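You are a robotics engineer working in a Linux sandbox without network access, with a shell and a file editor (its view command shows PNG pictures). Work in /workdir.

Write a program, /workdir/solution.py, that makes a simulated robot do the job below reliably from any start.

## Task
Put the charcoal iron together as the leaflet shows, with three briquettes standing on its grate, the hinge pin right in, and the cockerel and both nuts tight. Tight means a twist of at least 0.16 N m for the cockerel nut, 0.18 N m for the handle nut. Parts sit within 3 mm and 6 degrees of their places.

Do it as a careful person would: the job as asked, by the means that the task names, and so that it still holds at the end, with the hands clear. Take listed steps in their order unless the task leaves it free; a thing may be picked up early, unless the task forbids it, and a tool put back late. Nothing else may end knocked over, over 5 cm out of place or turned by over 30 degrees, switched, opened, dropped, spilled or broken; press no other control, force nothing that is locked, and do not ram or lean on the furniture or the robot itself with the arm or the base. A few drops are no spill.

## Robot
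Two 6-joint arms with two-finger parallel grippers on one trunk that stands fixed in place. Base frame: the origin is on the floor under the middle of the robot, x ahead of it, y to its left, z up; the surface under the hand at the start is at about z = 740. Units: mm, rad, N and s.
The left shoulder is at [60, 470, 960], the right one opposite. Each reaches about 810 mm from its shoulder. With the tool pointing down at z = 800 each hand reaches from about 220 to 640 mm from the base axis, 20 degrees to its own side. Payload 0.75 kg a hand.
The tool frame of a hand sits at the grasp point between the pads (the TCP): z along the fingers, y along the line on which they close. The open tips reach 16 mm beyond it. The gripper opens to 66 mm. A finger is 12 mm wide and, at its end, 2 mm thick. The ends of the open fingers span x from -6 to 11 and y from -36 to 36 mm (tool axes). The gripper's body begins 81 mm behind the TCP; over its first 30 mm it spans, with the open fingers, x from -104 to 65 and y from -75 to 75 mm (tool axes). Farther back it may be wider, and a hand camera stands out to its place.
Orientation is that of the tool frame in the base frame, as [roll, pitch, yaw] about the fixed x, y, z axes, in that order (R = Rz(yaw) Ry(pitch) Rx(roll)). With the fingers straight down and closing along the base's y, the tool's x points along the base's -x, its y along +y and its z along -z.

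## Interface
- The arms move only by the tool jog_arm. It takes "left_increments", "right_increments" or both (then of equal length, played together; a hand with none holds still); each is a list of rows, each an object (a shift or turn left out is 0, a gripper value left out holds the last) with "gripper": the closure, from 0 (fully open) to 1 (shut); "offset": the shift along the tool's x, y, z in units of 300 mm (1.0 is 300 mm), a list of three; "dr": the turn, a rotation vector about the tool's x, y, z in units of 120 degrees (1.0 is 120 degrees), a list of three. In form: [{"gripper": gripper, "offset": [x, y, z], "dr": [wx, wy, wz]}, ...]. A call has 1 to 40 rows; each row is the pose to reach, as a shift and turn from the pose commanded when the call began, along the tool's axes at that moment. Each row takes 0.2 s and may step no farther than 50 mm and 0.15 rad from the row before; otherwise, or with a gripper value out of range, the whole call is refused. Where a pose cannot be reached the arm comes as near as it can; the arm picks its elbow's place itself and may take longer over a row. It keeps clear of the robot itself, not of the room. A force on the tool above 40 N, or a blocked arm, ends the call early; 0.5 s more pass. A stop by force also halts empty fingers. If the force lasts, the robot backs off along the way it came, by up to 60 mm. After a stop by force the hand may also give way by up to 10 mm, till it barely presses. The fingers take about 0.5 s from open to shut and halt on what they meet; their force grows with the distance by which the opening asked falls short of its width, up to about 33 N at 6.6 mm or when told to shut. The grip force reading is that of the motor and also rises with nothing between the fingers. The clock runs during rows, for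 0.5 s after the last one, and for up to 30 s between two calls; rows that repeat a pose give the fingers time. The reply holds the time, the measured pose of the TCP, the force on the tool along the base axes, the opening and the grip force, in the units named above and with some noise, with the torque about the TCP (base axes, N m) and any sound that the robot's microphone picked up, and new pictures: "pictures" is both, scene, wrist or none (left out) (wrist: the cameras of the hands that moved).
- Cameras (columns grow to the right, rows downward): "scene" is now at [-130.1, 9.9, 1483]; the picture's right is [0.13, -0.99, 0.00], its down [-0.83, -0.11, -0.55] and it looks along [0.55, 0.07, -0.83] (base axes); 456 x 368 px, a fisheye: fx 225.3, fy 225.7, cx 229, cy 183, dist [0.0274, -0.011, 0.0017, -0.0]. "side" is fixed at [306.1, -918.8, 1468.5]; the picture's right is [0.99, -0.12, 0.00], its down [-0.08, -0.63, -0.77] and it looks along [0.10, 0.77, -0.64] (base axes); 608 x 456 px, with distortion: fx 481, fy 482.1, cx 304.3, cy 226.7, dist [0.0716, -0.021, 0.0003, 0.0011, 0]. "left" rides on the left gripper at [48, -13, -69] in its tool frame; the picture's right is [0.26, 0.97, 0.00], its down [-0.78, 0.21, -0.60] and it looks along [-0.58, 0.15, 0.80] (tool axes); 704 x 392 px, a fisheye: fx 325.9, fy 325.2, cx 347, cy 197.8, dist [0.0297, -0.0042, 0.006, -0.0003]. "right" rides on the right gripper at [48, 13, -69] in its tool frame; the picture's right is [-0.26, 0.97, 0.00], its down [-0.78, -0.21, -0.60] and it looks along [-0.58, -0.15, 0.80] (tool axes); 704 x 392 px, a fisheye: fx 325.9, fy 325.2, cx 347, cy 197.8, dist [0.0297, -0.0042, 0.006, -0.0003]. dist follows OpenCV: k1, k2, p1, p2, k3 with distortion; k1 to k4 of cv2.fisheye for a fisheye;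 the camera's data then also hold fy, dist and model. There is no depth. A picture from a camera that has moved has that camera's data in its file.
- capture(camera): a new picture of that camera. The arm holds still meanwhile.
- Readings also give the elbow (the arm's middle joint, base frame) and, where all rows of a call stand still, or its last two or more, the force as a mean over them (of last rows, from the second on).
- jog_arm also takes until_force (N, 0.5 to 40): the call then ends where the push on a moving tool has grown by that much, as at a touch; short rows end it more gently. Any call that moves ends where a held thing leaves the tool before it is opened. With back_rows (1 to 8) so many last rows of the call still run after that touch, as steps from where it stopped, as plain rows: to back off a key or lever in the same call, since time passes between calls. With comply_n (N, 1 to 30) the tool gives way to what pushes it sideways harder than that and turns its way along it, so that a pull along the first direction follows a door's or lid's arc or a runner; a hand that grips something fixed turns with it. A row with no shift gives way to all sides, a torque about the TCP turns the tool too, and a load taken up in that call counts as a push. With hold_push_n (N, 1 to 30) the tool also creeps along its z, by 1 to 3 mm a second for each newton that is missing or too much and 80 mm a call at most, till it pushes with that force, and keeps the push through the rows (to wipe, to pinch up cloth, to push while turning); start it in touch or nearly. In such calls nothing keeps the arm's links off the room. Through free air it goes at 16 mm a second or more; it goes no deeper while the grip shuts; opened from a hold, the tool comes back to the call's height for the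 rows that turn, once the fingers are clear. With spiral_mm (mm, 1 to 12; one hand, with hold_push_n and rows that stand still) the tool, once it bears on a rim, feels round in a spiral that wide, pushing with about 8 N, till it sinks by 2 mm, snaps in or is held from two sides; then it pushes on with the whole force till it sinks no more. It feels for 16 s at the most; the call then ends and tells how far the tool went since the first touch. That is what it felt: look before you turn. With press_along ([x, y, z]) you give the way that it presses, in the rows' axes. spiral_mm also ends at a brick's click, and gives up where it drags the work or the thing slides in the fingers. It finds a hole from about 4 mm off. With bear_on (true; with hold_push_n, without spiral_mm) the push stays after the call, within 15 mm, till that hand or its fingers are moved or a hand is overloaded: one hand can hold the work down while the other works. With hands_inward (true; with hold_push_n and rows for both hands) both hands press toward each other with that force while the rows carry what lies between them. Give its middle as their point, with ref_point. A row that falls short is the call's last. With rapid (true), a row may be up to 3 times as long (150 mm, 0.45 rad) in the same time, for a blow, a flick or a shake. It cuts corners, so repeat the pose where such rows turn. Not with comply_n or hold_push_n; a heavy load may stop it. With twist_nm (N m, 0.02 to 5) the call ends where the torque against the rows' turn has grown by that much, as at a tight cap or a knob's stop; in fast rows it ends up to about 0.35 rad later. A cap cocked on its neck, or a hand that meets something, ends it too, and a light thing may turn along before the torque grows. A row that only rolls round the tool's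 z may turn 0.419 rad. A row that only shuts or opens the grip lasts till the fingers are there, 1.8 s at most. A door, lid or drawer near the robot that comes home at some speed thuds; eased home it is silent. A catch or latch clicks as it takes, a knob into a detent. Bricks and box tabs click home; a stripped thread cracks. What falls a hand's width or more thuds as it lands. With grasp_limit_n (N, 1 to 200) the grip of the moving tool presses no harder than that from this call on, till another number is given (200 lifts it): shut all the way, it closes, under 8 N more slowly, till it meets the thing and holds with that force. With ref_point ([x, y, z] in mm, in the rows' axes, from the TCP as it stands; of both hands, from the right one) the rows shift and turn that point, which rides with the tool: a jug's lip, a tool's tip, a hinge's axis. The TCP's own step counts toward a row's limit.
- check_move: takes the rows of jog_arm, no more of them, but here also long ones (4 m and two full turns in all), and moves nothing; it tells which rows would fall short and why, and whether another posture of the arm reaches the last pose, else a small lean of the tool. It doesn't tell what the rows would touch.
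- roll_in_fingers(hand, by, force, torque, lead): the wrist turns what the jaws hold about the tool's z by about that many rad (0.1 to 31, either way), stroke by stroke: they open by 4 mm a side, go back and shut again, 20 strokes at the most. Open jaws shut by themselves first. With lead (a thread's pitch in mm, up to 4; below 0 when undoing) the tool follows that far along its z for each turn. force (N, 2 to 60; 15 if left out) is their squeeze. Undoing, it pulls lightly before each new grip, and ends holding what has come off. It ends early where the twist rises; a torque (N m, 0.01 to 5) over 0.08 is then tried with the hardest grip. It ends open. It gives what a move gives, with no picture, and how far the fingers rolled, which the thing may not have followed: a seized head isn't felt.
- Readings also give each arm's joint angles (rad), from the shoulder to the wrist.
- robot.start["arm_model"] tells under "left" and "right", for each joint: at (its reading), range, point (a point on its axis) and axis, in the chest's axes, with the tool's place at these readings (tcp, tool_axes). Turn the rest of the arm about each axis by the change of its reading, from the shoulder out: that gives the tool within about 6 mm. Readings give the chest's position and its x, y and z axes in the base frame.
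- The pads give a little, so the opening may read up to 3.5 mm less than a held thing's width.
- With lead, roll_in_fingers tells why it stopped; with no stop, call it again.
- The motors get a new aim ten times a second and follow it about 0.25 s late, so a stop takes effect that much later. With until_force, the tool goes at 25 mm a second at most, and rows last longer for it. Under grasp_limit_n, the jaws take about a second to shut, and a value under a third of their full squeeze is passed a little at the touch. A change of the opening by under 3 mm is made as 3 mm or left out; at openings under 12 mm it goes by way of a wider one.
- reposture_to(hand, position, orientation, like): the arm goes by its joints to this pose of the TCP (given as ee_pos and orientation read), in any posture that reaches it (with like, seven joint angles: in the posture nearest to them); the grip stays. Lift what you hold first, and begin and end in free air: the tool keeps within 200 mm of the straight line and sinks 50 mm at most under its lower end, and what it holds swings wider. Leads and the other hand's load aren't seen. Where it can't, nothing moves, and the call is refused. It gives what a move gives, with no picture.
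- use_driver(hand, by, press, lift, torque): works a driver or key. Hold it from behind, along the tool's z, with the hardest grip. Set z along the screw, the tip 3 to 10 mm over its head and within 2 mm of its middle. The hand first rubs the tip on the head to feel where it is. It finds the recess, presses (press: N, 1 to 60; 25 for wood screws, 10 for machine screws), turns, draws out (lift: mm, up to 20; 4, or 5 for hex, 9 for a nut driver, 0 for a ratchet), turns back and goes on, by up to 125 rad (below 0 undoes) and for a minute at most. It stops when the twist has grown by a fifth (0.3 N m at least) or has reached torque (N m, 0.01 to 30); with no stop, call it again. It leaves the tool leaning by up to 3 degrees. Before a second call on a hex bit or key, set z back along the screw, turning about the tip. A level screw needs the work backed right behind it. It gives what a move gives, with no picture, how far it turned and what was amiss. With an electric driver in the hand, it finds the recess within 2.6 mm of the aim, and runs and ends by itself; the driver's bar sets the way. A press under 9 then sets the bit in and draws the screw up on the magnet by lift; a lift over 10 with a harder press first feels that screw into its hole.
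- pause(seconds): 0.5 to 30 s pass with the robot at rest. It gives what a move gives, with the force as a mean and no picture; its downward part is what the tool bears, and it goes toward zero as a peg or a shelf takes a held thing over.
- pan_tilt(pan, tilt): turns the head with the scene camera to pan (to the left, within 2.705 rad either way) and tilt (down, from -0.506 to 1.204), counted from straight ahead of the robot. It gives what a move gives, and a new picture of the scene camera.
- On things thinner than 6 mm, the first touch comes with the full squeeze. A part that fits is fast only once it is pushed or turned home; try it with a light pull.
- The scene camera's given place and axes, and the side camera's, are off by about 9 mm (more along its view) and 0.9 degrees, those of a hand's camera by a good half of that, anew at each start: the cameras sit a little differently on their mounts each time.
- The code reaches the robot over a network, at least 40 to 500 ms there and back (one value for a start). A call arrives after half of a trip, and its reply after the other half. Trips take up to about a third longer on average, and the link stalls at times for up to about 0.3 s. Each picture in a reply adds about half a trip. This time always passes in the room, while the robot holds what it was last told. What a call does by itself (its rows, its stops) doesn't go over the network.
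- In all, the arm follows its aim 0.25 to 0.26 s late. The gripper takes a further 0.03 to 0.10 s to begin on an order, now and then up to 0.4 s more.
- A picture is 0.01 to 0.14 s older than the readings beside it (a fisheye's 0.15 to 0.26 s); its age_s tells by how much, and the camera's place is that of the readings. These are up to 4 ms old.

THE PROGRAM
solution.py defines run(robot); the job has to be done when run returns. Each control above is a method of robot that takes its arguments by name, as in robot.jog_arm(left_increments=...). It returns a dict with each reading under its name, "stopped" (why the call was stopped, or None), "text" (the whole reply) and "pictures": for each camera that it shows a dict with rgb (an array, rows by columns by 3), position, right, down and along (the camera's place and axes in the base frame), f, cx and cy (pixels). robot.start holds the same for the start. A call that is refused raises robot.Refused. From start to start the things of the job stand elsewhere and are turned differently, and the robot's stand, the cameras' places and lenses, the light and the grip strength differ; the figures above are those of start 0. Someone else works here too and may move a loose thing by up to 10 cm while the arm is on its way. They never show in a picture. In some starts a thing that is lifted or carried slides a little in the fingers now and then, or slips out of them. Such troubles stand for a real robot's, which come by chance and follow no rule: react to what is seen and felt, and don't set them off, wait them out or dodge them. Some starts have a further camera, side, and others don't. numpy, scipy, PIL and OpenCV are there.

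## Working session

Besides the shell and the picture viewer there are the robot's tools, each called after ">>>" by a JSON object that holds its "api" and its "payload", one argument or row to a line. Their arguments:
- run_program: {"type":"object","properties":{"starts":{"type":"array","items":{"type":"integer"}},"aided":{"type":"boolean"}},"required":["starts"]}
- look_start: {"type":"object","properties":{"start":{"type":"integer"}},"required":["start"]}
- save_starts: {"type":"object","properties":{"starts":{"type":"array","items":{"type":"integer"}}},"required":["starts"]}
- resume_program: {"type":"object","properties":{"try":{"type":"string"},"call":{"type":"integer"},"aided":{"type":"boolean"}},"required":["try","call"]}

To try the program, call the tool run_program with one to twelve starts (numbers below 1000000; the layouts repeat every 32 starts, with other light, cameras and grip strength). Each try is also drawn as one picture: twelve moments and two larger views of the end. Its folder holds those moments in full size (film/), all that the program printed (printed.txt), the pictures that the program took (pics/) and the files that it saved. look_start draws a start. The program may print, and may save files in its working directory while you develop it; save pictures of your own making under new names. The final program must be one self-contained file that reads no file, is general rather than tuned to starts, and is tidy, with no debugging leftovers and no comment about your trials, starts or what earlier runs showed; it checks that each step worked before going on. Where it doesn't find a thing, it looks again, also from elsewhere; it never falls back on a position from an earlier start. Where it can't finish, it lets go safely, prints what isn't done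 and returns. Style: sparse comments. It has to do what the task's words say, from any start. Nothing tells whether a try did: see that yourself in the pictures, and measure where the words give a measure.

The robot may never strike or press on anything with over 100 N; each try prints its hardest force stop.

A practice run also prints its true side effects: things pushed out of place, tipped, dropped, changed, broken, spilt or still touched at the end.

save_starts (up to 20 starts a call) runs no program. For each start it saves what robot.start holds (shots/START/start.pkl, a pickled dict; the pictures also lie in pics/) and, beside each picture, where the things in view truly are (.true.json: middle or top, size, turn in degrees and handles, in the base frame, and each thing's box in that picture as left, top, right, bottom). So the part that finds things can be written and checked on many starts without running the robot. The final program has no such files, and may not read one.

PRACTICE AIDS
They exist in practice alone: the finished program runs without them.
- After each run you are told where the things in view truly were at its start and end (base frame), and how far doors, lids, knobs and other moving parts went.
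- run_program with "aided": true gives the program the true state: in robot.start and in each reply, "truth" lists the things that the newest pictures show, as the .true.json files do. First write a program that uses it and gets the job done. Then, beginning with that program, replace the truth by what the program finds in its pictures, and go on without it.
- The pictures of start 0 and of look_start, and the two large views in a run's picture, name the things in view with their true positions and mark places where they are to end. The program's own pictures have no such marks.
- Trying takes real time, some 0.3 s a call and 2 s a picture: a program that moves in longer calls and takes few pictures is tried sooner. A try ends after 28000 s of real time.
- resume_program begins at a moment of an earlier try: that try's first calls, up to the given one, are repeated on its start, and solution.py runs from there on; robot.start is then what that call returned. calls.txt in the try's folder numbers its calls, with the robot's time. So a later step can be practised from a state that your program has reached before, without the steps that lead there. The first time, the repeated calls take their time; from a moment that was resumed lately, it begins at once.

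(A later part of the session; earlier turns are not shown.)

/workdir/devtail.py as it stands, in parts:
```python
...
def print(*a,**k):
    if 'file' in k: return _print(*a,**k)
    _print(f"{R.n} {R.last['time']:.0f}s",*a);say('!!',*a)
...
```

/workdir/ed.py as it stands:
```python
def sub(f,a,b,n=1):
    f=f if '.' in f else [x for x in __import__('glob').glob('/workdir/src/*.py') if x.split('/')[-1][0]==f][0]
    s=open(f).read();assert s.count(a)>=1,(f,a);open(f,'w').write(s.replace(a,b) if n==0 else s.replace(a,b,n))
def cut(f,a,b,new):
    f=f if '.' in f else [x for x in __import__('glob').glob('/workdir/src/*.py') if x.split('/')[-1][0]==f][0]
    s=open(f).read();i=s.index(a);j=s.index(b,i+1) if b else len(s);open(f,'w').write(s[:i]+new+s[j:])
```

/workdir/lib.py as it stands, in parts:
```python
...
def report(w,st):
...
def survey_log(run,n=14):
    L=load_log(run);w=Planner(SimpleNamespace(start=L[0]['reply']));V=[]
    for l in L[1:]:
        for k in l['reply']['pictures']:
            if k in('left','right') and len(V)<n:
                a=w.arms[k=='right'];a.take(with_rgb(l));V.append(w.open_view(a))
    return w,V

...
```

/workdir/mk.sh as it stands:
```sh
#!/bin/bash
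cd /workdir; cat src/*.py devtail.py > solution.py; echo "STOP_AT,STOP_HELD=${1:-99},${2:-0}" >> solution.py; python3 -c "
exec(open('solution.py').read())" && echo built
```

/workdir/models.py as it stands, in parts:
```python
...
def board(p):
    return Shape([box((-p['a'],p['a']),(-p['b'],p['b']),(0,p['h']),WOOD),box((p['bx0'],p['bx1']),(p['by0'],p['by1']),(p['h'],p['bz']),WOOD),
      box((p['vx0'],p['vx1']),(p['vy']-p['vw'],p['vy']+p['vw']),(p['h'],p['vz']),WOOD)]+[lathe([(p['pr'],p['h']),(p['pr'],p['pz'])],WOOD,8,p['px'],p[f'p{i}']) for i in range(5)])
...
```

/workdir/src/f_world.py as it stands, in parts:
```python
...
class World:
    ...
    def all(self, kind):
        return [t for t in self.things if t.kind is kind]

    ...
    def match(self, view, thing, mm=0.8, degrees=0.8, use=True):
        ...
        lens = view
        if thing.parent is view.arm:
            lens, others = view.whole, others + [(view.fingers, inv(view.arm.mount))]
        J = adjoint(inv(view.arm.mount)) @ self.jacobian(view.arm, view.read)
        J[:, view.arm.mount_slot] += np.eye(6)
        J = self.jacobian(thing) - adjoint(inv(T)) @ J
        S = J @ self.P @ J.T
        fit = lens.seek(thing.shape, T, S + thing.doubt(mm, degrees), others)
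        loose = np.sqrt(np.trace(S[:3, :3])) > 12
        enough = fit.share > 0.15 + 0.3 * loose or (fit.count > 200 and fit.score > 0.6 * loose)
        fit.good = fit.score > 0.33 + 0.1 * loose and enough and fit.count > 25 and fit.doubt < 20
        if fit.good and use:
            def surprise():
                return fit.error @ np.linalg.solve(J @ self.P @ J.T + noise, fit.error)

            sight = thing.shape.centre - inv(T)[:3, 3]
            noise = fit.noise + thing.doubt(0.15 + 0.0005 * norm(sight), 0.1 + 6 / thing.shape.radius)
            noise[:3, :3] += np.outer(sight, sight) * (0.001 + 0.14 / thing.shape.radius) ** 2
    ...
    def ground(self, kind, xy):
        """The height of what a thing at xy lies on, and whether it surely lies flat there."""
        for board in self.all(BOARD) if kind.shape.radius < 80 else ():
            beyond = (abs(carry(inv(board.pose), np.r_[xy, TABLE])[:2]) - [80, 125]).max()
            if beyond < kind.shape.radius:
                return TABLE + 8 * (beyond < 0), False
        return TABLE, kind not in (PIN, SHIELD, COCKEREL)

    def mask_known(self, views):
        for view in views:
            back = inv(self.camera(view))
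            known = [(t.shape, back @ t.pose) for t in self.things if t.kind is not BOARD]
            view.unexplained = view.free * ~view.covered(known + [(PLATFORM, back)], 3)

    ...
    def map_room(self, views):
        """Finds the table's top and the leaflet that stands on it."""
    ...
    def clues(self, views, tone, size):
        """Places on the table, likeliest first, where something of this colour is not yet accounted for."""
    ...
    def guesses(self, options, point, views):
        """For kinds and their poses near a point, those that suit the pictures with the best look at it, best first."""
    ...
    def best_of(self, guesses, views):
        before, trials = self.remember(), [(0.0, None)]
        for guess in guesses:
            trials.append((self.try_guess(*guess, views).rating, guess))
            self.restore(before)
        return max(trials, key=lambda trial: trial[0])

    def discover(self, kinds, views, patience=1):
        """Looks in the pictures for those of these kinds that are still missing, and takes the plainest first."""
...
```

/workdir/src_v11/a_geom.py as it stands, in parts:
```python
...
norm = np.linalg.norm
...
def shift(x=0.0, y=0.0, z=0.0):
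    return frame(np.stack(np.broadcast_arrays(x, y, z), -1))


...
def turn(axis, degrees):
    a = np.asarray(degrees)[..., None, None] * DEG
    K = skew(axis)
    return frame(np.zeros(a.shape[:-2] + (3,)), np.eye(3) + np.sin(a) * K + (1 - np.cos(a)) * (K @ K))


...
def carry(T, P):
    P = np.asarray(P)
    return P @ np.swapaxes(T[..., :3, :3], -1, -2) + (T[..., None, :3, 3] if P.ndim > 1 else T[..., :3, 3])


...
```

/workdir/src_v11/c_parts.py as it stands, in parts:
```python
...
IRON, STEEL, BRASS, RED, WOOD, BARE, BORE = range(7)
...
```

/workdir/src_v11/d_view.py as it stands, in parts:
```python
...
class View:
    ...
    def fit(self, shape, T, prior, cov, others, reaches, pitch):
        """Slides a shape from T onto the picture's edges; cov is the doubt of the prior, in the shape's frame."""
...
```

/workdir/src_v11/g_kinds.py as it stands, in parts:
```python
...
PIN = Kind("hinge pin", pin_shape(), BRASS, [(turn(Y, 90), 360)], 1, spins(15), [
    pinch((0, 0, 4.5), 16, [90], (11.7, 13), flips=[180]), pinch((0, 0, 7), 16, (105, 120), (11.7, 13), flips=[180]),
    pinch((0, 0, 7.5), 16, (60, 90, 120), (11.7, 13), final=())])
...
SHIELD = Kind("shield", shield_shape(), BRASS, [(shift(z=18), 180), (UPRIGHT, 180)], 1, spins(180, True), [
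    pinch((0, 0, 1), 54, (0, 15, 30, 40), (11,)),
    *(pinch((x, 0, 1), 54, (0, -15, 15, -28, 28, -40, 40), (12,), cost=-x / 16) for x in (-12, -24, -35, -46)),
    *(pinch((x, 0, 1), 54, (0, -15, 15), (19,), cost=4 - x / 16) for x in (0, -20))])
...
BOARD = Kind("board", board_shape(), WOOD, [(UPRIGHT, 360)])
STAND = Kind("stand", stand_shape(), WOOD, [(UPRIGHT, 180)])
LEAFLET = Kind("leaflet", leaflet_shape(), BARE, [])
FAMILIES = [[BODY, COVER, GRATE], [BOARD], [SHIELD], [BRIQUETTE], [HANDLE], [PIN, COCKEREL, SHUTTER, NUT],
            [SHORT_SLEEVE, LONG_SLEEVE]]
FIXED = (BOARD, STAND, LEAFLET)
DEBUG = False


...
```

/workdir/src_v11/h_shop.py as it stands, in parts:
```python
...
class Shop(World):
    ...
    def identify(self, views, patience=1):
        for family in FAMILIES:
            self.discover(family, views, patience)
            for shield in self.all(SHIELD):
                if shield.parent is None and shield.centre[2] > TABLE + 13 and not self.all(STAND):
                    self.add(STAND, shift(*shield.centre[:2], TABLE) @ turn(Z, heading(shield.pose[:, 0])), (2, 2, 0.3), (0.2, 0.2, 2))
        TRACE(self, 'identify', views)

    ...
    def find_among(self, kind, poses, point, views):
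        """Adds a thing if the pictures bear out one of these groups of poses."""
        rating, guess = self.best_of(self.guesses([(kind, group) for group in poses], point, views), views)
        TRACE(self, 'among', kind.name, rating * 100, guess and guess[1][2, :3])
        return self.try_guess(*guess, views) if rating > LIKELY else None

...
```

View /workdir/v/a.png

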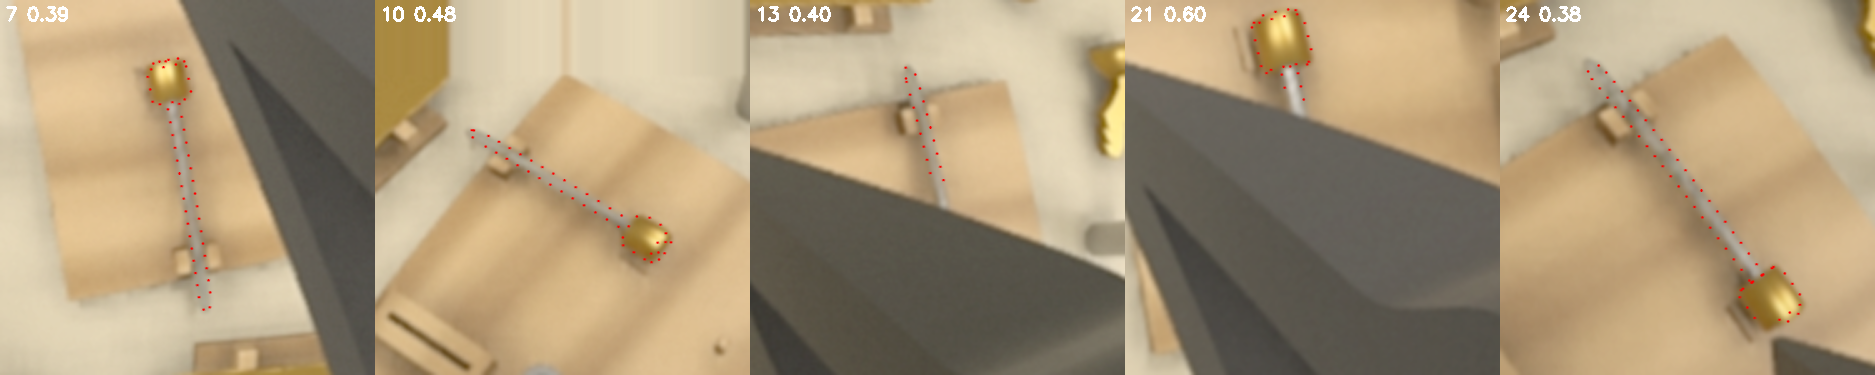

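```bash
cd /workdir; export OMP_NUM_THREADS=1; grep -h "look . hinge pin" runs/03[2-6]*/trace.txt | awk '{print $5 $6}' | sed 's/hingepin://; s/\/.*//' | tr '\n' ' ' | cut -c1-900; echo; cat > t33.py <<'EOF'
exec(open('/workdir/lib.py').read())
cv2.setNumThreads(1)
CR=shift(-11.3,-70,16.3)@turn(Y,90)
def lying5(self,kind,point):
    floor=shift(*point[:2], self.ground(kind, point[:2])[0]);return [floor@turn(Z,np.arange(0,360,4))@kind.rests[0][0]]
for run in sys.argv[1:]:
    w,V=survey_log(run,14)
    for f in FAMILIES[:2]: w.discover(f,V)
    w.map_room(V)
    for f in FAMILIES[2:5]: w.discover(f,V)
    w.mask_known(V)
    pose=w.all(BOARD)[0].pose@CR;head=carry(pose,[0,0,8]);pts=w.clues(V,BRASS,16)[:16];p=min(pts,key=lambda p:norm(p-head))
    r=[w.best_of(w.guesses([(PIN,np.concatenate(f(w,PIN,p)))],p,V)[:6],V)[0] for f in (World.lying,lying5)]
    r.append(w.best_of(w.guesses([(PIN,[pose])],carry(pose,PIN.shape.centre),V),V)[0])
    fp=max(w.best_of(w.guesses([(PIN,np.concatenate(lying5(w,PIN,q)))],q,V)[:6],V)[0] for q in pts[:8] if norm(q-head)>30)
    print(run,np.round(r,2),'false',round(fp,2),flush=True)
EOF
(timeout 300 python3 t33.py 037_start248 037_start246 037_start241 037_start249 > d0.txt 2>&1 &); timeout 300 python3 t33.py 037_start243 037_start253 036_start203 036_start205; sleep 3; cat d0.txt
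```

```text
0.53 0.57 0.59 0.58 0.36 0.69 0.56 0.54 0.61 0.61 0.53 0.36 0.65 0.51 0.62 0.59 0.41 0.44 0.44 0.48 0.41 0.65 0.42 0.41 0.50 0.38 0.64 0.50 0.55 0.62 0.46 0.34 0.56 0.55 0.50 0.50 0.61 0.64 0.51 0.35 0.66 0.66 0.67 0.51 0.60 0.54 0.51 0.61 0.62 0.50 0.58 0.51 0.53 0.42 0.65 0.50 0.64 0.61 - - - - - 0.55 0.62 0.62 0.49 0.47 0.60 0.52 0.64 0.60 0.46 0.37 0.61 0.62 0.51 0.61 0.61 0.50 0.36 0.60 0.65 0.55 0.65 0.61 0.57 0.45 0.57 0.51 0.58 0.53 0.42 0.39 - - - 0.47 0.49 0.47 0.43 - - - - 0.46 0.52 0.50 0.36 0.35 - - - 0.45 0.48 0.47 0.37 - - - - 0.46 0.51 0.46 0.35 - - - - 0.50 0.50 0.55 0.36 0.39 0.67 0.59 0.53 0.61 0.59 0.47 0.44 0.69 0.65 0.71 0.63 0.68 0.71 0.69 0.71 0.53 0.61 0.61 0.49 0.39 0.72 0.51 0.67 0.61 0.68 0.63 0.65 0.59 0.54 0.59 0.58 0.52 0.35 0.66 

037_start243 [0.47 0.47 0.46] false 0.24
037_start253 [0.46 0.46 0.46] false 0.31
036_start203 [0.55 0.55 0.55] false 0.27
036_start205 [0.51 0.51 0.52] false 0.36
037_start248 [0.32 0.32 0.41] false 0.22
037_start246 [0.41 0.41 0.4 ] false 0.0
037_start241 [0.45 0.45 0.45] false 0.2
```

```bash
cd /workdir; export OMP_NUM_THREADS=1; cat > /tmp/e.py <<'EOF'
exec(open('/workdir/ed.py').read())
sub('f','''        loose = np.sqrt(np.trace(S[:3, :3])) > 12
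''','''        if thing.kind is PIN:  # its thin grey shank shows only faintly
            fit.score *= 1.2
        loose = np.sqrt(np.trace(S[:3, :3])) > 12
''')
sub('h','''            for shield in self.all(SHIELD):
''','''            for board in self.all(BOARD) if PIN in family and not self.all(PIN) else ():
                self.find_among(PIN, [[board.pose @ CRADLE]], carry(board.pose @ CRADLE, PIN.shape.centre), views)
            for shield in self.all(SHIELD):
''')
sub('g','''FIXED = (BOARD, STAND, LEAFLET)
''','''FIXED = (BOARD, STAND, LEAFLET)
CRADLE = shift(-11.3, -70, 16.3) @ turn(Y, 90)  # the board's rest for the pin
''')
EOF
python3 /tmp/e.py; cat > t28.py <<'EOF'
exec(open('/workdir/lib.py').read())
cv2.setNumThreads(1)
for run in sys.argv[1:]:
    w,V=survey_log(run,14)
    for f in FAMILIES[:2]: w.discover(f,V)
    w.map_room(V)
    w.identify(V);w.identify(V,2);print(run,report(w,int(run.split('start')[1])))
EOF
(timeout 300 python3 t28.py 037_start248 036_start205 > d0.txt 2>&1 &); timeout 300 python3 t28.py 037_start246 037_start253; sleep 3; cat d0.txt; grep -E "look . [a-z ]+:" runs/03[3-6]*/trace.txt | python3 -c "
import sys,re,collections,numpy as np
D=collections.defaultdict(list)
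for l in sys.stdin:
    for k,s in re.findall(r'([a-z][a-z ]+):(-|\d\.\d\d)',l.split('look')[1][3:]): D[k.strip()].append(np.nan if s=='-' else float(s))
for k,v in D.items(): v=np.array(v);print(k,len(v),'unseen',np.isnan(v).sum(),np.nanpercentile(v,[2,10,50]).round(2))
"
```

```text
037_start246 bod63 lid73 gra56 shi78 bri77 bri77 bri75 han60 hin48 coc62 shu72 nut72 nut63 sho68 sho65 lon62 lon67 off [ 2. -4.  0.]
037_start253 bod65 lid75 gra61 shi78 bri78 bri82 bri78 han68 hin55 coc59 shu73 nut72 nut74 sho74 sho71 lon82 lon68 off [ 1. -1.  0.]
037_start249 [0.44 0.44 0.43] false 0.32
lid 656 unseen 21 [0.42 0.54 0.74]
grate 100 unseen 4 [0.4  0.46 0.54]
body 347 unseen 17 [0.49 0.57 0.72]
shutter 150 unseen 1 [0.61 0.67 0.78]
briquette 341 unseen 4 [0.35 0.4  0.72]
handle 188 unseen 4 [0.42 0.44 0.58]
short sleeve 267 unseen 3 [0.35 0.41 0.6 ]
hinge pin 209 unseen 46 [0.35 0.38 0.51]
cockerel 254 unseen 19 [0.38 0.43 0.52]
shield 102 unseen 0 [0.82 0.85 0.9 ]
long sleeve 230 unseen 0 [0.46 0.51 0.63]
nut 225 unseen 2 [0.46 0.5  0.63]
```

```bash
cd /workdir; export OMP_NUM_THREADS=1; sleep 8; tr -d '\0' < d0.txt; ./mk.sh 99 0; rm -rf src_v12; cp -r src src_v12; pgrep -f t28.py
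```

```text
037_start248 bod58 lid73 gra55 shi77 bri79 bri80 bri77 han74 hin49 coc62 shu75 nut72 nut74 sho73 sho73 lon78 lon65 off [ 0. -1.  0.]
036_start205 bod66 lid74 gra53 shi76 bri76 bri76 bri71 han70 hin61 coc66 shu74 nut74 nut75 sho66 sho81 lon65 lon64 off [ 2. -3. -0.]
built
```

>>> {"api": "run_program", "payload": {
  "starts": [209,211,213,214]
}}

```text
start 209: the program ran to its end; ended at 2298 s after 846 calls; force stops 0; side effects: none; picture: runs/038_start209/film.png
truly, at the start (base frame, mm): charcoal iron body middle [513.0, -46.0, 787.0], turned -15.0 degrees; air shutter middle [609.0, -171.0, 746.0], turned 172.0 degrees; fire grate middle [477.0, 280.0, 768.0], turned -95.0 degrees; charcoal briquette middle [611.0, 473.0, 762.0], turned -164.0 degrees; charcoal briquette middle [690.0, 294.0, 762.0], turned 148.0 degrees; charcoal briquette middle [480.0, 138.0, 762.0], turned 83.0 degrees; iron lid middle [317.0, 284.0, 792.0], turned -95.0 degrees; hinge pin middle [379.0, -369.0, 756.0], turned -94.0 degrees; heat shield middle [486.0, -288.0, 759.0], turned -92.0 degrees; wooden handle middle [304.0, 16.0, 752.0], turned -107.0 degrees; short sleeve middle [351.0, -178.0, 758.0], turned -165.0 degrees; long sleeve middle [701.0, -267.0, 759.0], turned 138.0 degrees; short sleeve middle [565.0, -244.0, 750.0], turned -46.0 degrees; long sleeve middle [277.0, -176.0, 767.0], turned -60.0 degrees; cockerel nut middle [400.0, -541.0, 749.0], turned -59.0 degrees; handle nut middle [598.0, -365.0, 747.0], turned -5.0 degrees
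truly, at the end (base frame, mm): charcoal iron body middle [320.0, -22.0, 787.0], turned 101.0 degrees; air shutter middle [340.0, -126.0, 779.0], turned 101.0 degrees; fire grate middle [322.0, -35.0, 780.0], turned 101.0 degrees; charcoal briquette middle [333.0, -85.0, 783.0], turned -79.0 degrees; charcoal briquette middle [323.0, -38.0, 783.0], turned -79.0 degrees; charcoal briquette middle [314.0, 10.0, 783.0], turned -139.0 degrees; iron lid middle [319.0, -21.0, 870.0], turned 101.0 degrees; hinge pin middle [347.0, -130.0, 825.0], turned 102.0 degrees; heat shield middle [321.0, -35.0, 842.0], turned -79.0 degrees; wooden handle middle [322.0, -35.0, 893.0], turned 101.0 degrees; short sleeve middle [332.0, -89.0, 831.0], turned -158.0 degrees; long sleeve middle [311.0, 19.0, 862.0], turned 136.0 degrees; short sleeve middle [311.0, 19.0, 831.0], turned 84.0 degrees; long sleeve middle [333.0, -89.0, 862.0], turned -30.0 degrees; cockerel nut middle [302.0, 67.0, 848.0], turned 62.0 degrees; handle nut middle [333.0, -89.0, 912.0], turned 144.0 degrees
72 283s Trying again: no way was found to bring the shutter to its seat
73 286s Trying again: no way was found to bring the shutter to its seat
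617 1728s Trying again: the fingers did not get round the long sleeve
FINISHED
fitted 16 calls 846 t 2297.6 cpu 198

start 211: the program ran to its end; ended at 2282 s after 938 calls; force stops 0; side effects: none; picture: runs/038_start211/film.png
truly, at the start (base frame, mm): charcoal iron body middle [494.0, -24.0, 787.0], turned 92.0 degrees; air shutter middle [293.0, -25.0, 746.0], turned -135.0 degrees; fire grate middle [515.0, 301.0, 768.0], turned -4.0 degrees; charcoal briquette middle [604.0, 503.0, 762.0], turned -101.0 degrees; charcoal briquette middle [636.0, 416.0, 762.0], turned -85.0 degrees; charcoal briquette middle [488.0, 169.0, 762.0], turned -29.0 degrees; iron lid middle [327.0, 266.0, 792.0], turned -97.0 degrees; hinge pin middle [431.0, -370.0, 756.0], turned -90.0 degrees; heat shield middle [562.0, -320.0, 759.0], turned -61.0 degrees; wooden handle middle [603.0, -53.0, 752.0], turned -92.0 degrees; short sleeve middle [276.0, -317.0, 750.0], turned -82.0 degrees; long sleeve middle [412.0, -218.0, 767.0], turned -90.0 degrees; short sleeve middle [286.0, -506.0, 750.0], turned -106.0 degrees; long sleeve middle [302.0, -126.0, 759.0], turned 112.0 degrees; cockerel nut middle [356.0, -294.0, 758.0], turned -3.0 degrees; handle nut middle [521.0, -431.0, 747.0], turned 133.0 degrees
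truly, at the end (base frame, mm): charcoal iron body middle [411.0, -67.0, 787.0], turned -38.0 degrees; air shutter middle [327.0, -2.0, 779.0], turned -38.0 degrees; fire grate middle [401.0, -60.0, 780.0], turned -38.0 degrees; charcoal briquette middle [361.0, -28.0, 783.0], turned -158.0 degrees; charcoal briquette middle [399.0, -56.0, 783.0], turned 82.0 degrees; charcoal briquette middle [435.0, -84.0, 783.0], turned 22.0 degrees; iron lid middle [412.0, -69.0, 870.0], turned -38.0 degrees; hinge pin middle [431.0, -370.0, 756.0], turned -90.0 degrees; heat shield middle [562.0, -320.0, 759.0], turned -61.0 degrees; wooden handle middle [603.0, -53.0, 752.0], turned -92.0 degrees; short sleeve middle [276.0, -317.0, 750.0], turned -82.0 degrees; long sleeve middle [412.0, -218.0, 767.0], turned -90.0 degrees; short sleeve middle [286.0, -506.0, 750.0], turned -106.0 degrees; long sleeve middle [274.0, -272.0, 759.0], turned 97.0 degrees; cockerel nut middle [356.0, -294.0, 758.0], turned -3.0 degrees; handle nut middle [521.0, -431.0, 747.0], turned 133.0 degrees
GAVE UP
fitted 6 calls 938 t 2281.5 cpu 372

start 213: the program ran to its end; ended at 1891 s after 812 calls; force stops 0; side effects: none; picture: runs/038_start213/film.png
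truly, at the start (base frame, mm): charcoal iron body middle [487.0, -93.0, 787.0], turned 6.0 degrees; air shutter middle [600.0, -523.0, 746.0], turned -113.0 degrees; fire grate middle [461.0, 211.0, 768.0], turned -81.0 degrees; charcoal briquette middle [598.0, 316.0, 762.0], turned 19.0 degrees; charcoal briquette middle [681.0, 217.0, 762.0], turned 70.0 degrees; charcoal briquette middle [598.0, 76.0, 762.0], turned 48.0 degrees; iron lid middle [291.0, 172.0, 792.0], turned -97.0 degrees; hinge pin middle [338.0, -444.0, 756.0], turned -102.0 degrees; heat shield middle [509.0, -437.0, 759.0], turned -81.0 degrees; wooden handle middle [279.0, -45.0, 752.0], turned -87.0 degrees; short sleeve middle [332.0, -110.0, 750.0], turned 61.0 degrees; long sleeve middle [383.0, -277.0, 767.0], turned -6.0 degrees; short sleeve middle [308.0, -162.0, 750.0], turned 49.0 degrees; long sleeve middle [360.0, -550.0, 759.0], turned -139.0 degrees; cockerel nut middle [407.0, -629.0, 749.0], turned 172.0 degrees; handle nut middle [489.0, -560.0, 747.0], turned 72.0 degrees
truly, at the end (base frame, mm): charcoal iron body middle [285.0, -103.0, 787.0], turned 86.0 degrees; air shutter middle [278.0, -209.0, 779.0], turned 86.0 degrees; fire grate middle [285.0, -118.0, 780.0], turned 86.0 degrees; charcoal briquette middle [283.0, -165.0, 783.0], turned -34.0 degrees; charcoal briquette middle [285.0, -117.0, 783.0], turned 86.0 degrees; charcoal briquette middle [288.0, -73.0, 783.0], turned 86.0 degrees; iron lid middle [286.0, -103.0, 870.0], turned 86.0 degrees; hinge pin middle [283.0, -215.0, 825.0], turned 86.0 degrees; heat shield middle [284.0, -117.0, 842.0], turned -94.0 degrees; wooden handle middle [286.0, -117.0, 893.0], turned -94.0 degrees; short sleeve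 middle [281.0, -171.0, 831.0], turned -60.0 degrees; long sleeve middle [281.0, -173.0, 862.0], turned 20.0 degrees; short sleeve middle [289.0, -63.0, 831.0], turned 62.0 degrees; long sleeve middle [289.0, -62.0, 862.0], turned -155.0 degrees; cockerel nut middle [292.0, -14.0, 848.0], turned 3.0 degrees; handle nut middle [281.0, -172.0, 912.0], turned -108.0 degrees
631 1483s Trying again: the handle seems to have moved
632 1485s Trying again: the handle is not where it was
FINISHED
fitted 16 calls 812 t 1890.6 cpu 174

start 214: the program ran to its end; ended at 703 s after 235 calls; force stops 0; side effects: none; picture: runs/038_start214/film.png
truly, at the start (base frame, mm): charcoal iron body middle [525.0, -66.0, 787.0], turned -91.0 degrees; air shutter middle [687.0, -326.0, 746.0], turned -150.0 degrees; fire grate middle [464.0, 212.0, 768.0], turned -89.0 degrees; charcoal briquette middle [713.0, 290.0, 762.0], turned -98.0 degrees; charcoal briquette middle [583.0, 288.0, 762.0], turned 62.0 degrees; charcoal briquette middle [578.0, 97.0, 762.0], turned -32.0 degrees; iron lid middle [324.0, 258.0, 792.0], turned -96.0 degrees; hinge pin middle [411.0, -389.0, 756.0], turned -91.0 degrees; heat shield middle [561.0, -305.0, 759.0], turned -106.0 degrees; wooden handle middle [388.0, -39.0, 752.0], turned 145.0 degrees; short sleeve middle [654.0, -137.0, 750.0], turned -150.0 degrees; long sleeve middle [262.0, -288.0, 747.0], turned -91.0 degrees; short sleeve middle [439.0, -147.0, 750.0], turned -121.0 degrees; long sleeve middle [477.0, -343.0, 747.0], turned -90.0 degrees; cockerel nut middle [337.0, -496.0, 749.0], turned 56.0 degrees; handle nut middle [481.0, -553.0, 747.0], turned 88.0 degrees
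truly, at the end (base frame, mm): charcoal iron body middle [355.0, 76.0, 787.0], turned 86.0 degrees; air shutter middle [515.0, -71.0, 743.0], turned -163.0 degrees; fire grate middle [464.0, 212.0, 768.0], turned -89.0 degrees; charcoal briquette middle [713.0, 290.0, 762.0], turned -98.0 degrees; charcoal briquette middle [583.0, 288.0, 762.0], turned 62.0 degrees; charcoal briquette middle [578.0, 97.0, 762.0], turned -32.0 degrees; iron lid middle [333.0, 391.0, 792.0], turned 91.0 degrees; hinge pin middle [411.0, -389.0, 756.0], turned -91.0 degrees; heat shield middle [561.0, -305.0, 759.0], turned -106.0 degrees; wooden handle middle [484.0, 395.0, 752.0], turned -30.0 degrees; short sleeve middle [654.0, -137.0, 750.0], turned -150.0 degrees; long sleeve middle [262.0, -288.0, 747.0], turned -91.0 degrees; short sleeve middle [490.0, -266.0, 750.0], turned -130.0 degrees; long sleeve middle [477.0, -343.0, 747.0], turned -90.0 degrees; cockerel nut middle [337.0, -496.0, 749.0], turned 56.0 degrees; handle nut middle [481.0, -553.0, 747.0], turned 88.0 degrees
141 444s Trying again: the right arm was halted: stopped in row 16 (right hand): the held thing left the tool; the commanded pose is now the measured one
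153 488s Trying again: the shutter seems to have moved
160 508s Trying again: the fingers did not get round the shutter
167 529s Trying again: the fingers did not get round the shutter
173 542s Trying again: the fingers did not get round the shutter
182 570s Trying again: the fingers did not get round the shutter
184 578s Trying again: the shutter is not where it was
200 633s Trying again: the shutter was not gripped well
208 647s Trying again: the shutter was not gripped well
216 662s Trying again: the shutter was not gripped well
224 676s Trying again: the shutter was not gripped well
232 691s Trying again: the shutter was not gripped well
GAVE UP
fitted 0 calls 235 t 702.9 cpu 117
```

```bash
cd /workdir; ls; ls runs | tail -8; grep -nE "drag" runs/038_start211/trace.txt | cut -c1-200 | head -80
```

```text
all6.sh
boxfit.py
calls.py
cam.py
d0.txt
d1.txt
dev.py
devtail.py
dry.py
dry0.txt
dry1.txt
dry_all.txt
dry_s0.txt
dry_s1.txt
dw
e1.py
e2.py
e3.py
ed.py
ex0.py
kin.pkl
kin.py
lib.py
mk.sh
models.py
msgs.py
ob.pkl
par.json
pics
plans.pkl
plot.py
reach.py
rec.py
runs
scen.py
scr.py
sheet.py
shots
show.py
slips.py
solution.py
speed.py
src
src_v1
src_v10
src_v11
src_v12
src_v2
src_v3
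src_v4
src_v5
src_v6
src_v7
src_v8
src_v9
start0
sv.py
sv1.txt
sv2.txt
sv3.txt
t1.py
t10.py
t11.py
t12.py
t13.py
t14.py
t15.py
t16.py
t17.py
t18.py
t19.py
t2.py
t20.py
t21.py
t22.py
t23.py
t24.py
t25.py
t26.py
t27.py
t28.py
t29.py
t3.py
t30.py
t31.py
t32.py
t33.py
t4.py
t5.py
t6.py
t7.py
t8.py
t9.py
t_any.py
truth0.pkl
v
why.py
worlds
x1.py
x2.py
x3.py
x4.py
x5.py
037_start248
037_start249
037_start250
037_start253
038_start209
038_start211
038_start213
038_start214
5:23 78s drags [500. -28.]92 r[75. 51.]n7->[442.  16.]53c0 r[2. 1.]n10->[411.  53.]-9c1
18:42 153s drags [500. -28.]92 l[80. 51.]n10->[429.  45.]36c0 r[-17. -38.]n8->[406.  64.]-10c0
24:51 183s drag l gap4.0 F[  8. -11. -10.] [3.3 6.5 4.4] [-0.  -0.2  0.2] None
25:52 185s drag l gap4.0 F[ 10. -12.  -8.] [6.8 8.3 4.2] [-0.3 -0.3  1.6] None
28:56 193s dragged [423.  43.]33 hand [425.  42.]34 plan [429.  45.]36
30:56 193s drags [423.  43.]33 l[-9. 38.]n7->[410.  68.]-6c0
36:63 213s drag l gap8.3 F[ 2. -9. -3.] [2.3 3.1 2.2] [ 0.1  0.2 -2.8] None
37:63 213s drag l gap8.3 F[ 2. -9. -3.] [2.3 3.1 2.2] [ 0.1  0.2 -2.8] None
42:67 222s dragged [364.  46.]-1 hand [410.  70.]-3 plan [410.  68.]-6
44:67 222s drags [364.  46.]-1 l[152.  39.]n3->[403.  58.]-11c0
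50:74 243s drag l gap4.0 F[-15.   9.   4.] [15.8 11.9  0.8] [0.1 0.6 1.2] None
51:75 244s drag l gap4.0 F[-15.   3.   2.] [25.8 23.2  1.1] [0.7 0.6 2.8] None
54:80 255s dragged [404.  60.]-12 hand [403.  60.]-13 plan [403.  58.]-11
56:80 255s drags [404.  60.]-12
246:275 693s drags [404.  60.]-13 l[69. -0.]n6->[385. -27.]-13c0 r[69. -0.]n4->[387. -87.]-13c1
259:293 746s drags [405.  61.]-13 l[69. -0.]n6->[385. -27.]-13c0 r[69. -0.]n4->[387. -87.]-13c0
265:303 775s drag l gap17.6 F[-8. 21.  1.] [-25.7 -22.8   0.2] [ 1.  -0.3 -4.1] None
266:304 777s drag l gap17.6 F[-4. 24.  2.] [-43.8 -29.9   0.2] [ 1.   0.2 -5.8] None
269:309 788s dragged [377. -33.]-8 hand [384. -29.]-7 plan [385. -27.]-13
271:309 788s drags [377. -33.]-8 r[69. -0.]n4->[385. -93.]-8c0
277:319 822s drag r gap17.6 F[ 8. 18. -8.] [ 15.2 -12.2   0.3] [ 0.4 -0.2 -3.3] None
278:320 823s drag r gap17.6 F[-11.   2.  -3.] [ 28.8 -22.8   0.1] [ 0.5 -0.5 -4. ] None
281:325 835s dragged [389. -96.]-4 hand [388. -95.]-4 plan [385. -93.]-8
283:325 835s drags [389. -96.]-4
285:325 835s drags [389. -96.]-4 r[69. -0.]n3->[361. -62.]-8c0
291:332 855s drag r gap17.6 F[ -3. -16.   2.] [-22.1  22.8   3.3] [-1.3  0.4  2.6] None
292:333 857s drag r gap17.6 F[  1. -14.  -0.] [-28.   20.3   3. ] [-1.   0.7  4.2] None
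295:338 868s dragged [367. -63.]-12 hand [368. -63.]-12 plan [361. -62.]-8
297:338 868s drags [367. -63.]-12
299:338 868s drags [367. -63.]-12 r[69. -0.]n3->[ 358. -107.]-12c0 r[69. -0.]n6->[443. -85.]-20c0
305:345 889s drag r gap17.6 F[ 8. 16. -7.] [  5.8 -10.3  -0. ] [ 0.9  0.1 -2.4] None
306:346 890s drag r gap17.6 F[ 6. 17. -6.] [ 12.8 -15.8  -0.3] [ 0.9  0.1 -3.2] None
309:351 901s dragged [ 352. -102.]-8 hand [ 352. -101.]-8 plan [ 358. -107.]-12
311:351 901s drags [ 352. -102.]-8 r[69. -0.]n7->[366.   2.]-8c0 l[69. -0.]n1->[353.   8.]-8c0 r[69. -0.]n8->[419. -96.]-18c0
317:358 920s drag r gap17.6 F[-10. -23.   8.] [-14.3  14.9   1.2] [-1.3 -0.1  3. ] None
318:359 921s drag r gap17.6 F[ -6. -22.   4.] [-28.5  20.2   1.1] [-1.1  0.3  4.2] None
321:364 932s dragged [380.  -5.]-13 hand [380.  -6.]-13 plan [366.   2.]-8
323:364 932s drags [380.  -5.]-13 r[69. -0.]n6->[424. -86.]-21c0
329:371 950s drag r gap17.6 F[ 2. 16. -3.] [ 26.8 -21.6   1.8] [ 0.2 -0.9 -4.2] None
330:372 952s drag r gap17.6 F[-14.  -3.  -1.] [ 28.4 -23.8   1.4] [ 0.1 -1.4 -4.1] None
333:376 962s dragged [422. -81.]-17 hand [421. -81.]-17 plan [424. -86.]-21
335:376 962s drags [422. -81.]-17 r[69. -0.]n2->[408. -55.]-17c0 r[69. -0.]n3->[438. -89.]-21c0
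341:383 978s drag r gap17.6 F[-10. -20.   4.] [-14.7  18.3   1.1] [-1.5  0.2  2.4] None
342:384 980s drag r gap17.6 F[ -6. -21.   4.] [-29.3  26.5   1.4] [-1.3  0.5  4.3] None
345:389 991s dragged [403. -47.]-20 hand [403. -48.]-20 plan [408. -55.]-17
347:389 991s drags [403. -47.]-20 r[69. -0.]n5->[355.  11.]-20c0 r[69. -0.]n8->[426. -89.]-31c0
353:396 1008s drag r gap17.6 F[ -2. -21.   0.] [-39.   25.6  -0. ] [-0.9  1.1  4.9] None
354:396 1008s drag r gap17.6 F[ -2. -21.   0.] [-39.   25.6  -0. ] [-0.9  1.1  4.9] None
357:400 1018s dragged [393. -17.]-25 hand [394. -19.]-25 plan [355.  11.]-20
359:400 1018s drags [393. -17.]-25 r[69. -0.]n4->[426. -68.]-31c0
365:407 1035s drag r gap17.6 F[ 4. 17. -3.] [ 25.6 -21.3  -0.6] [ 0.4 -0.6 -3.7] None
366:408 1037s drag r gap17.6 F[-14.  -3.  -1.] [ 31.9 -27.7  -0.5] [ 0.2 -1.3 -4.4] None
369:413 1048s dragged [420. -59.]-26 hand [419. -59.]-26 plan [426. -68.]-31
371:413 1048s drags [420. -59.]-26 r[69. -0.]n3->[444. -97.]-30c0
377:420 1064s drag r gap17.6 F[ 6. 21. -4.] [ 26.9 -27.8   0.5] [ 0.9 -0.7 -5. ] None
378:420 1064s drag r gap17.6 F[ 6. 21. -4.] [ 26.9 -27.8   0.5] [ 0.9 -0.7 -5. ] None
381:424 1074s dragged [419. -68.]-25 hand [418. -66.]-25 plan [444. -97.]-30
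383:424 1074s drags [419. -68.]-25 r[69. -0.]n4->[360. -58.]-25c0 r[69. -0.]n5->[427. -92.]-31c0
389:431 1090s drag r gap17.6 F[15.  8. -6.] [-24.6  16.1   0.6] [0.3 1.1 2.3] None
390:432 1092s drag r gap17.6 F[  4. -14.   2.] [-31.1  20.    0.4] [0.2 1.1 3.5] None
393:437 1102s dragged [366. -62.]-28 hand [368. -64.]-28 plan [360. -58.]-25
395:437 1102s drags [366. -62.]-28 r[69. -0.]n4->[424. -78.]-33c0
401:444 1119s drag r gap17.6 F[-17.  -7.   2.] [ 34.1 -20.7   1.6] [-0.7 -1.2 -2.8] None
402:444 1119s drag r gap17.6 F[-17.  -7.   2.] [ 34.1 -20.7   1.6] [-0.7 -1.2 -2.8] None
405:448 1129s dragged [390. -57.]-30 hand [388. -56.]-30 plan [424. -78.]-33
407:448 1129s drags [390. -57.]-30 r[69. -0.]n3->[429. -80.]-30c0
413:455 1144s drag r gap17.6 F[-15.  -5.   3.] [ 30.6 -20.7   1.8] [-0.6 -1.1 -2.4] None
414:456 1146s drag r gap17.6 F[-20.  -4.   1.] [ 41.1 -31.4   1.6] [-0.2 -1.5 -3.4] None
417:461 1158s dragged [439. -86.]-27 hand [437. -83.]-27 plan [429. -80.]-30
419:461 1158s drags [439. -86.]-27
421:461 1158s drags [439. -86.]-27 r[69. -0.]n4->[396. -44.]-32c0
427:468 1175s drag r gap17.6 F[  2. -12.   4.] [-31.2  25.4  -0.9] [-0.2  1.3  2.6] None
428:468 1175s drag r gap17.6 F[  2. -12.   4.] [-31.2  25.4  -0.9] [-0.2  1.3  2.6] None
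431:472 1185s dragged [427. -71.]-34 hand [429. -72.]-35 plan [396. -44.]-32
433:472 1185s drags [427. -71.]-34 r[69. -0.]n3->[390. -45.]-34c0
439:479 1201s drag r gap17.6 F[16.  3. -5.] [-36.4  26.5  -0.1] [0.2 1.1 1.4] None
440:479 1201s drag r gap17.6 F[16.  3. -5.] [-36.4  26.5  -0.1] [0.2 1.1 1.4] None
443:483 1210s dragged [426. -72.]-34 hand [428. -73.]-35 plan [390. -45.]-34
445:483 1210s drags [426. -72.]-34 r[69. -0.]n3->[389. -47.]-34c0
451:490 1227s drag r gap17.6 F[16.  5. -6.] [-31.8  24.3  -0. ] [0.4 1.1 2. ] None
```

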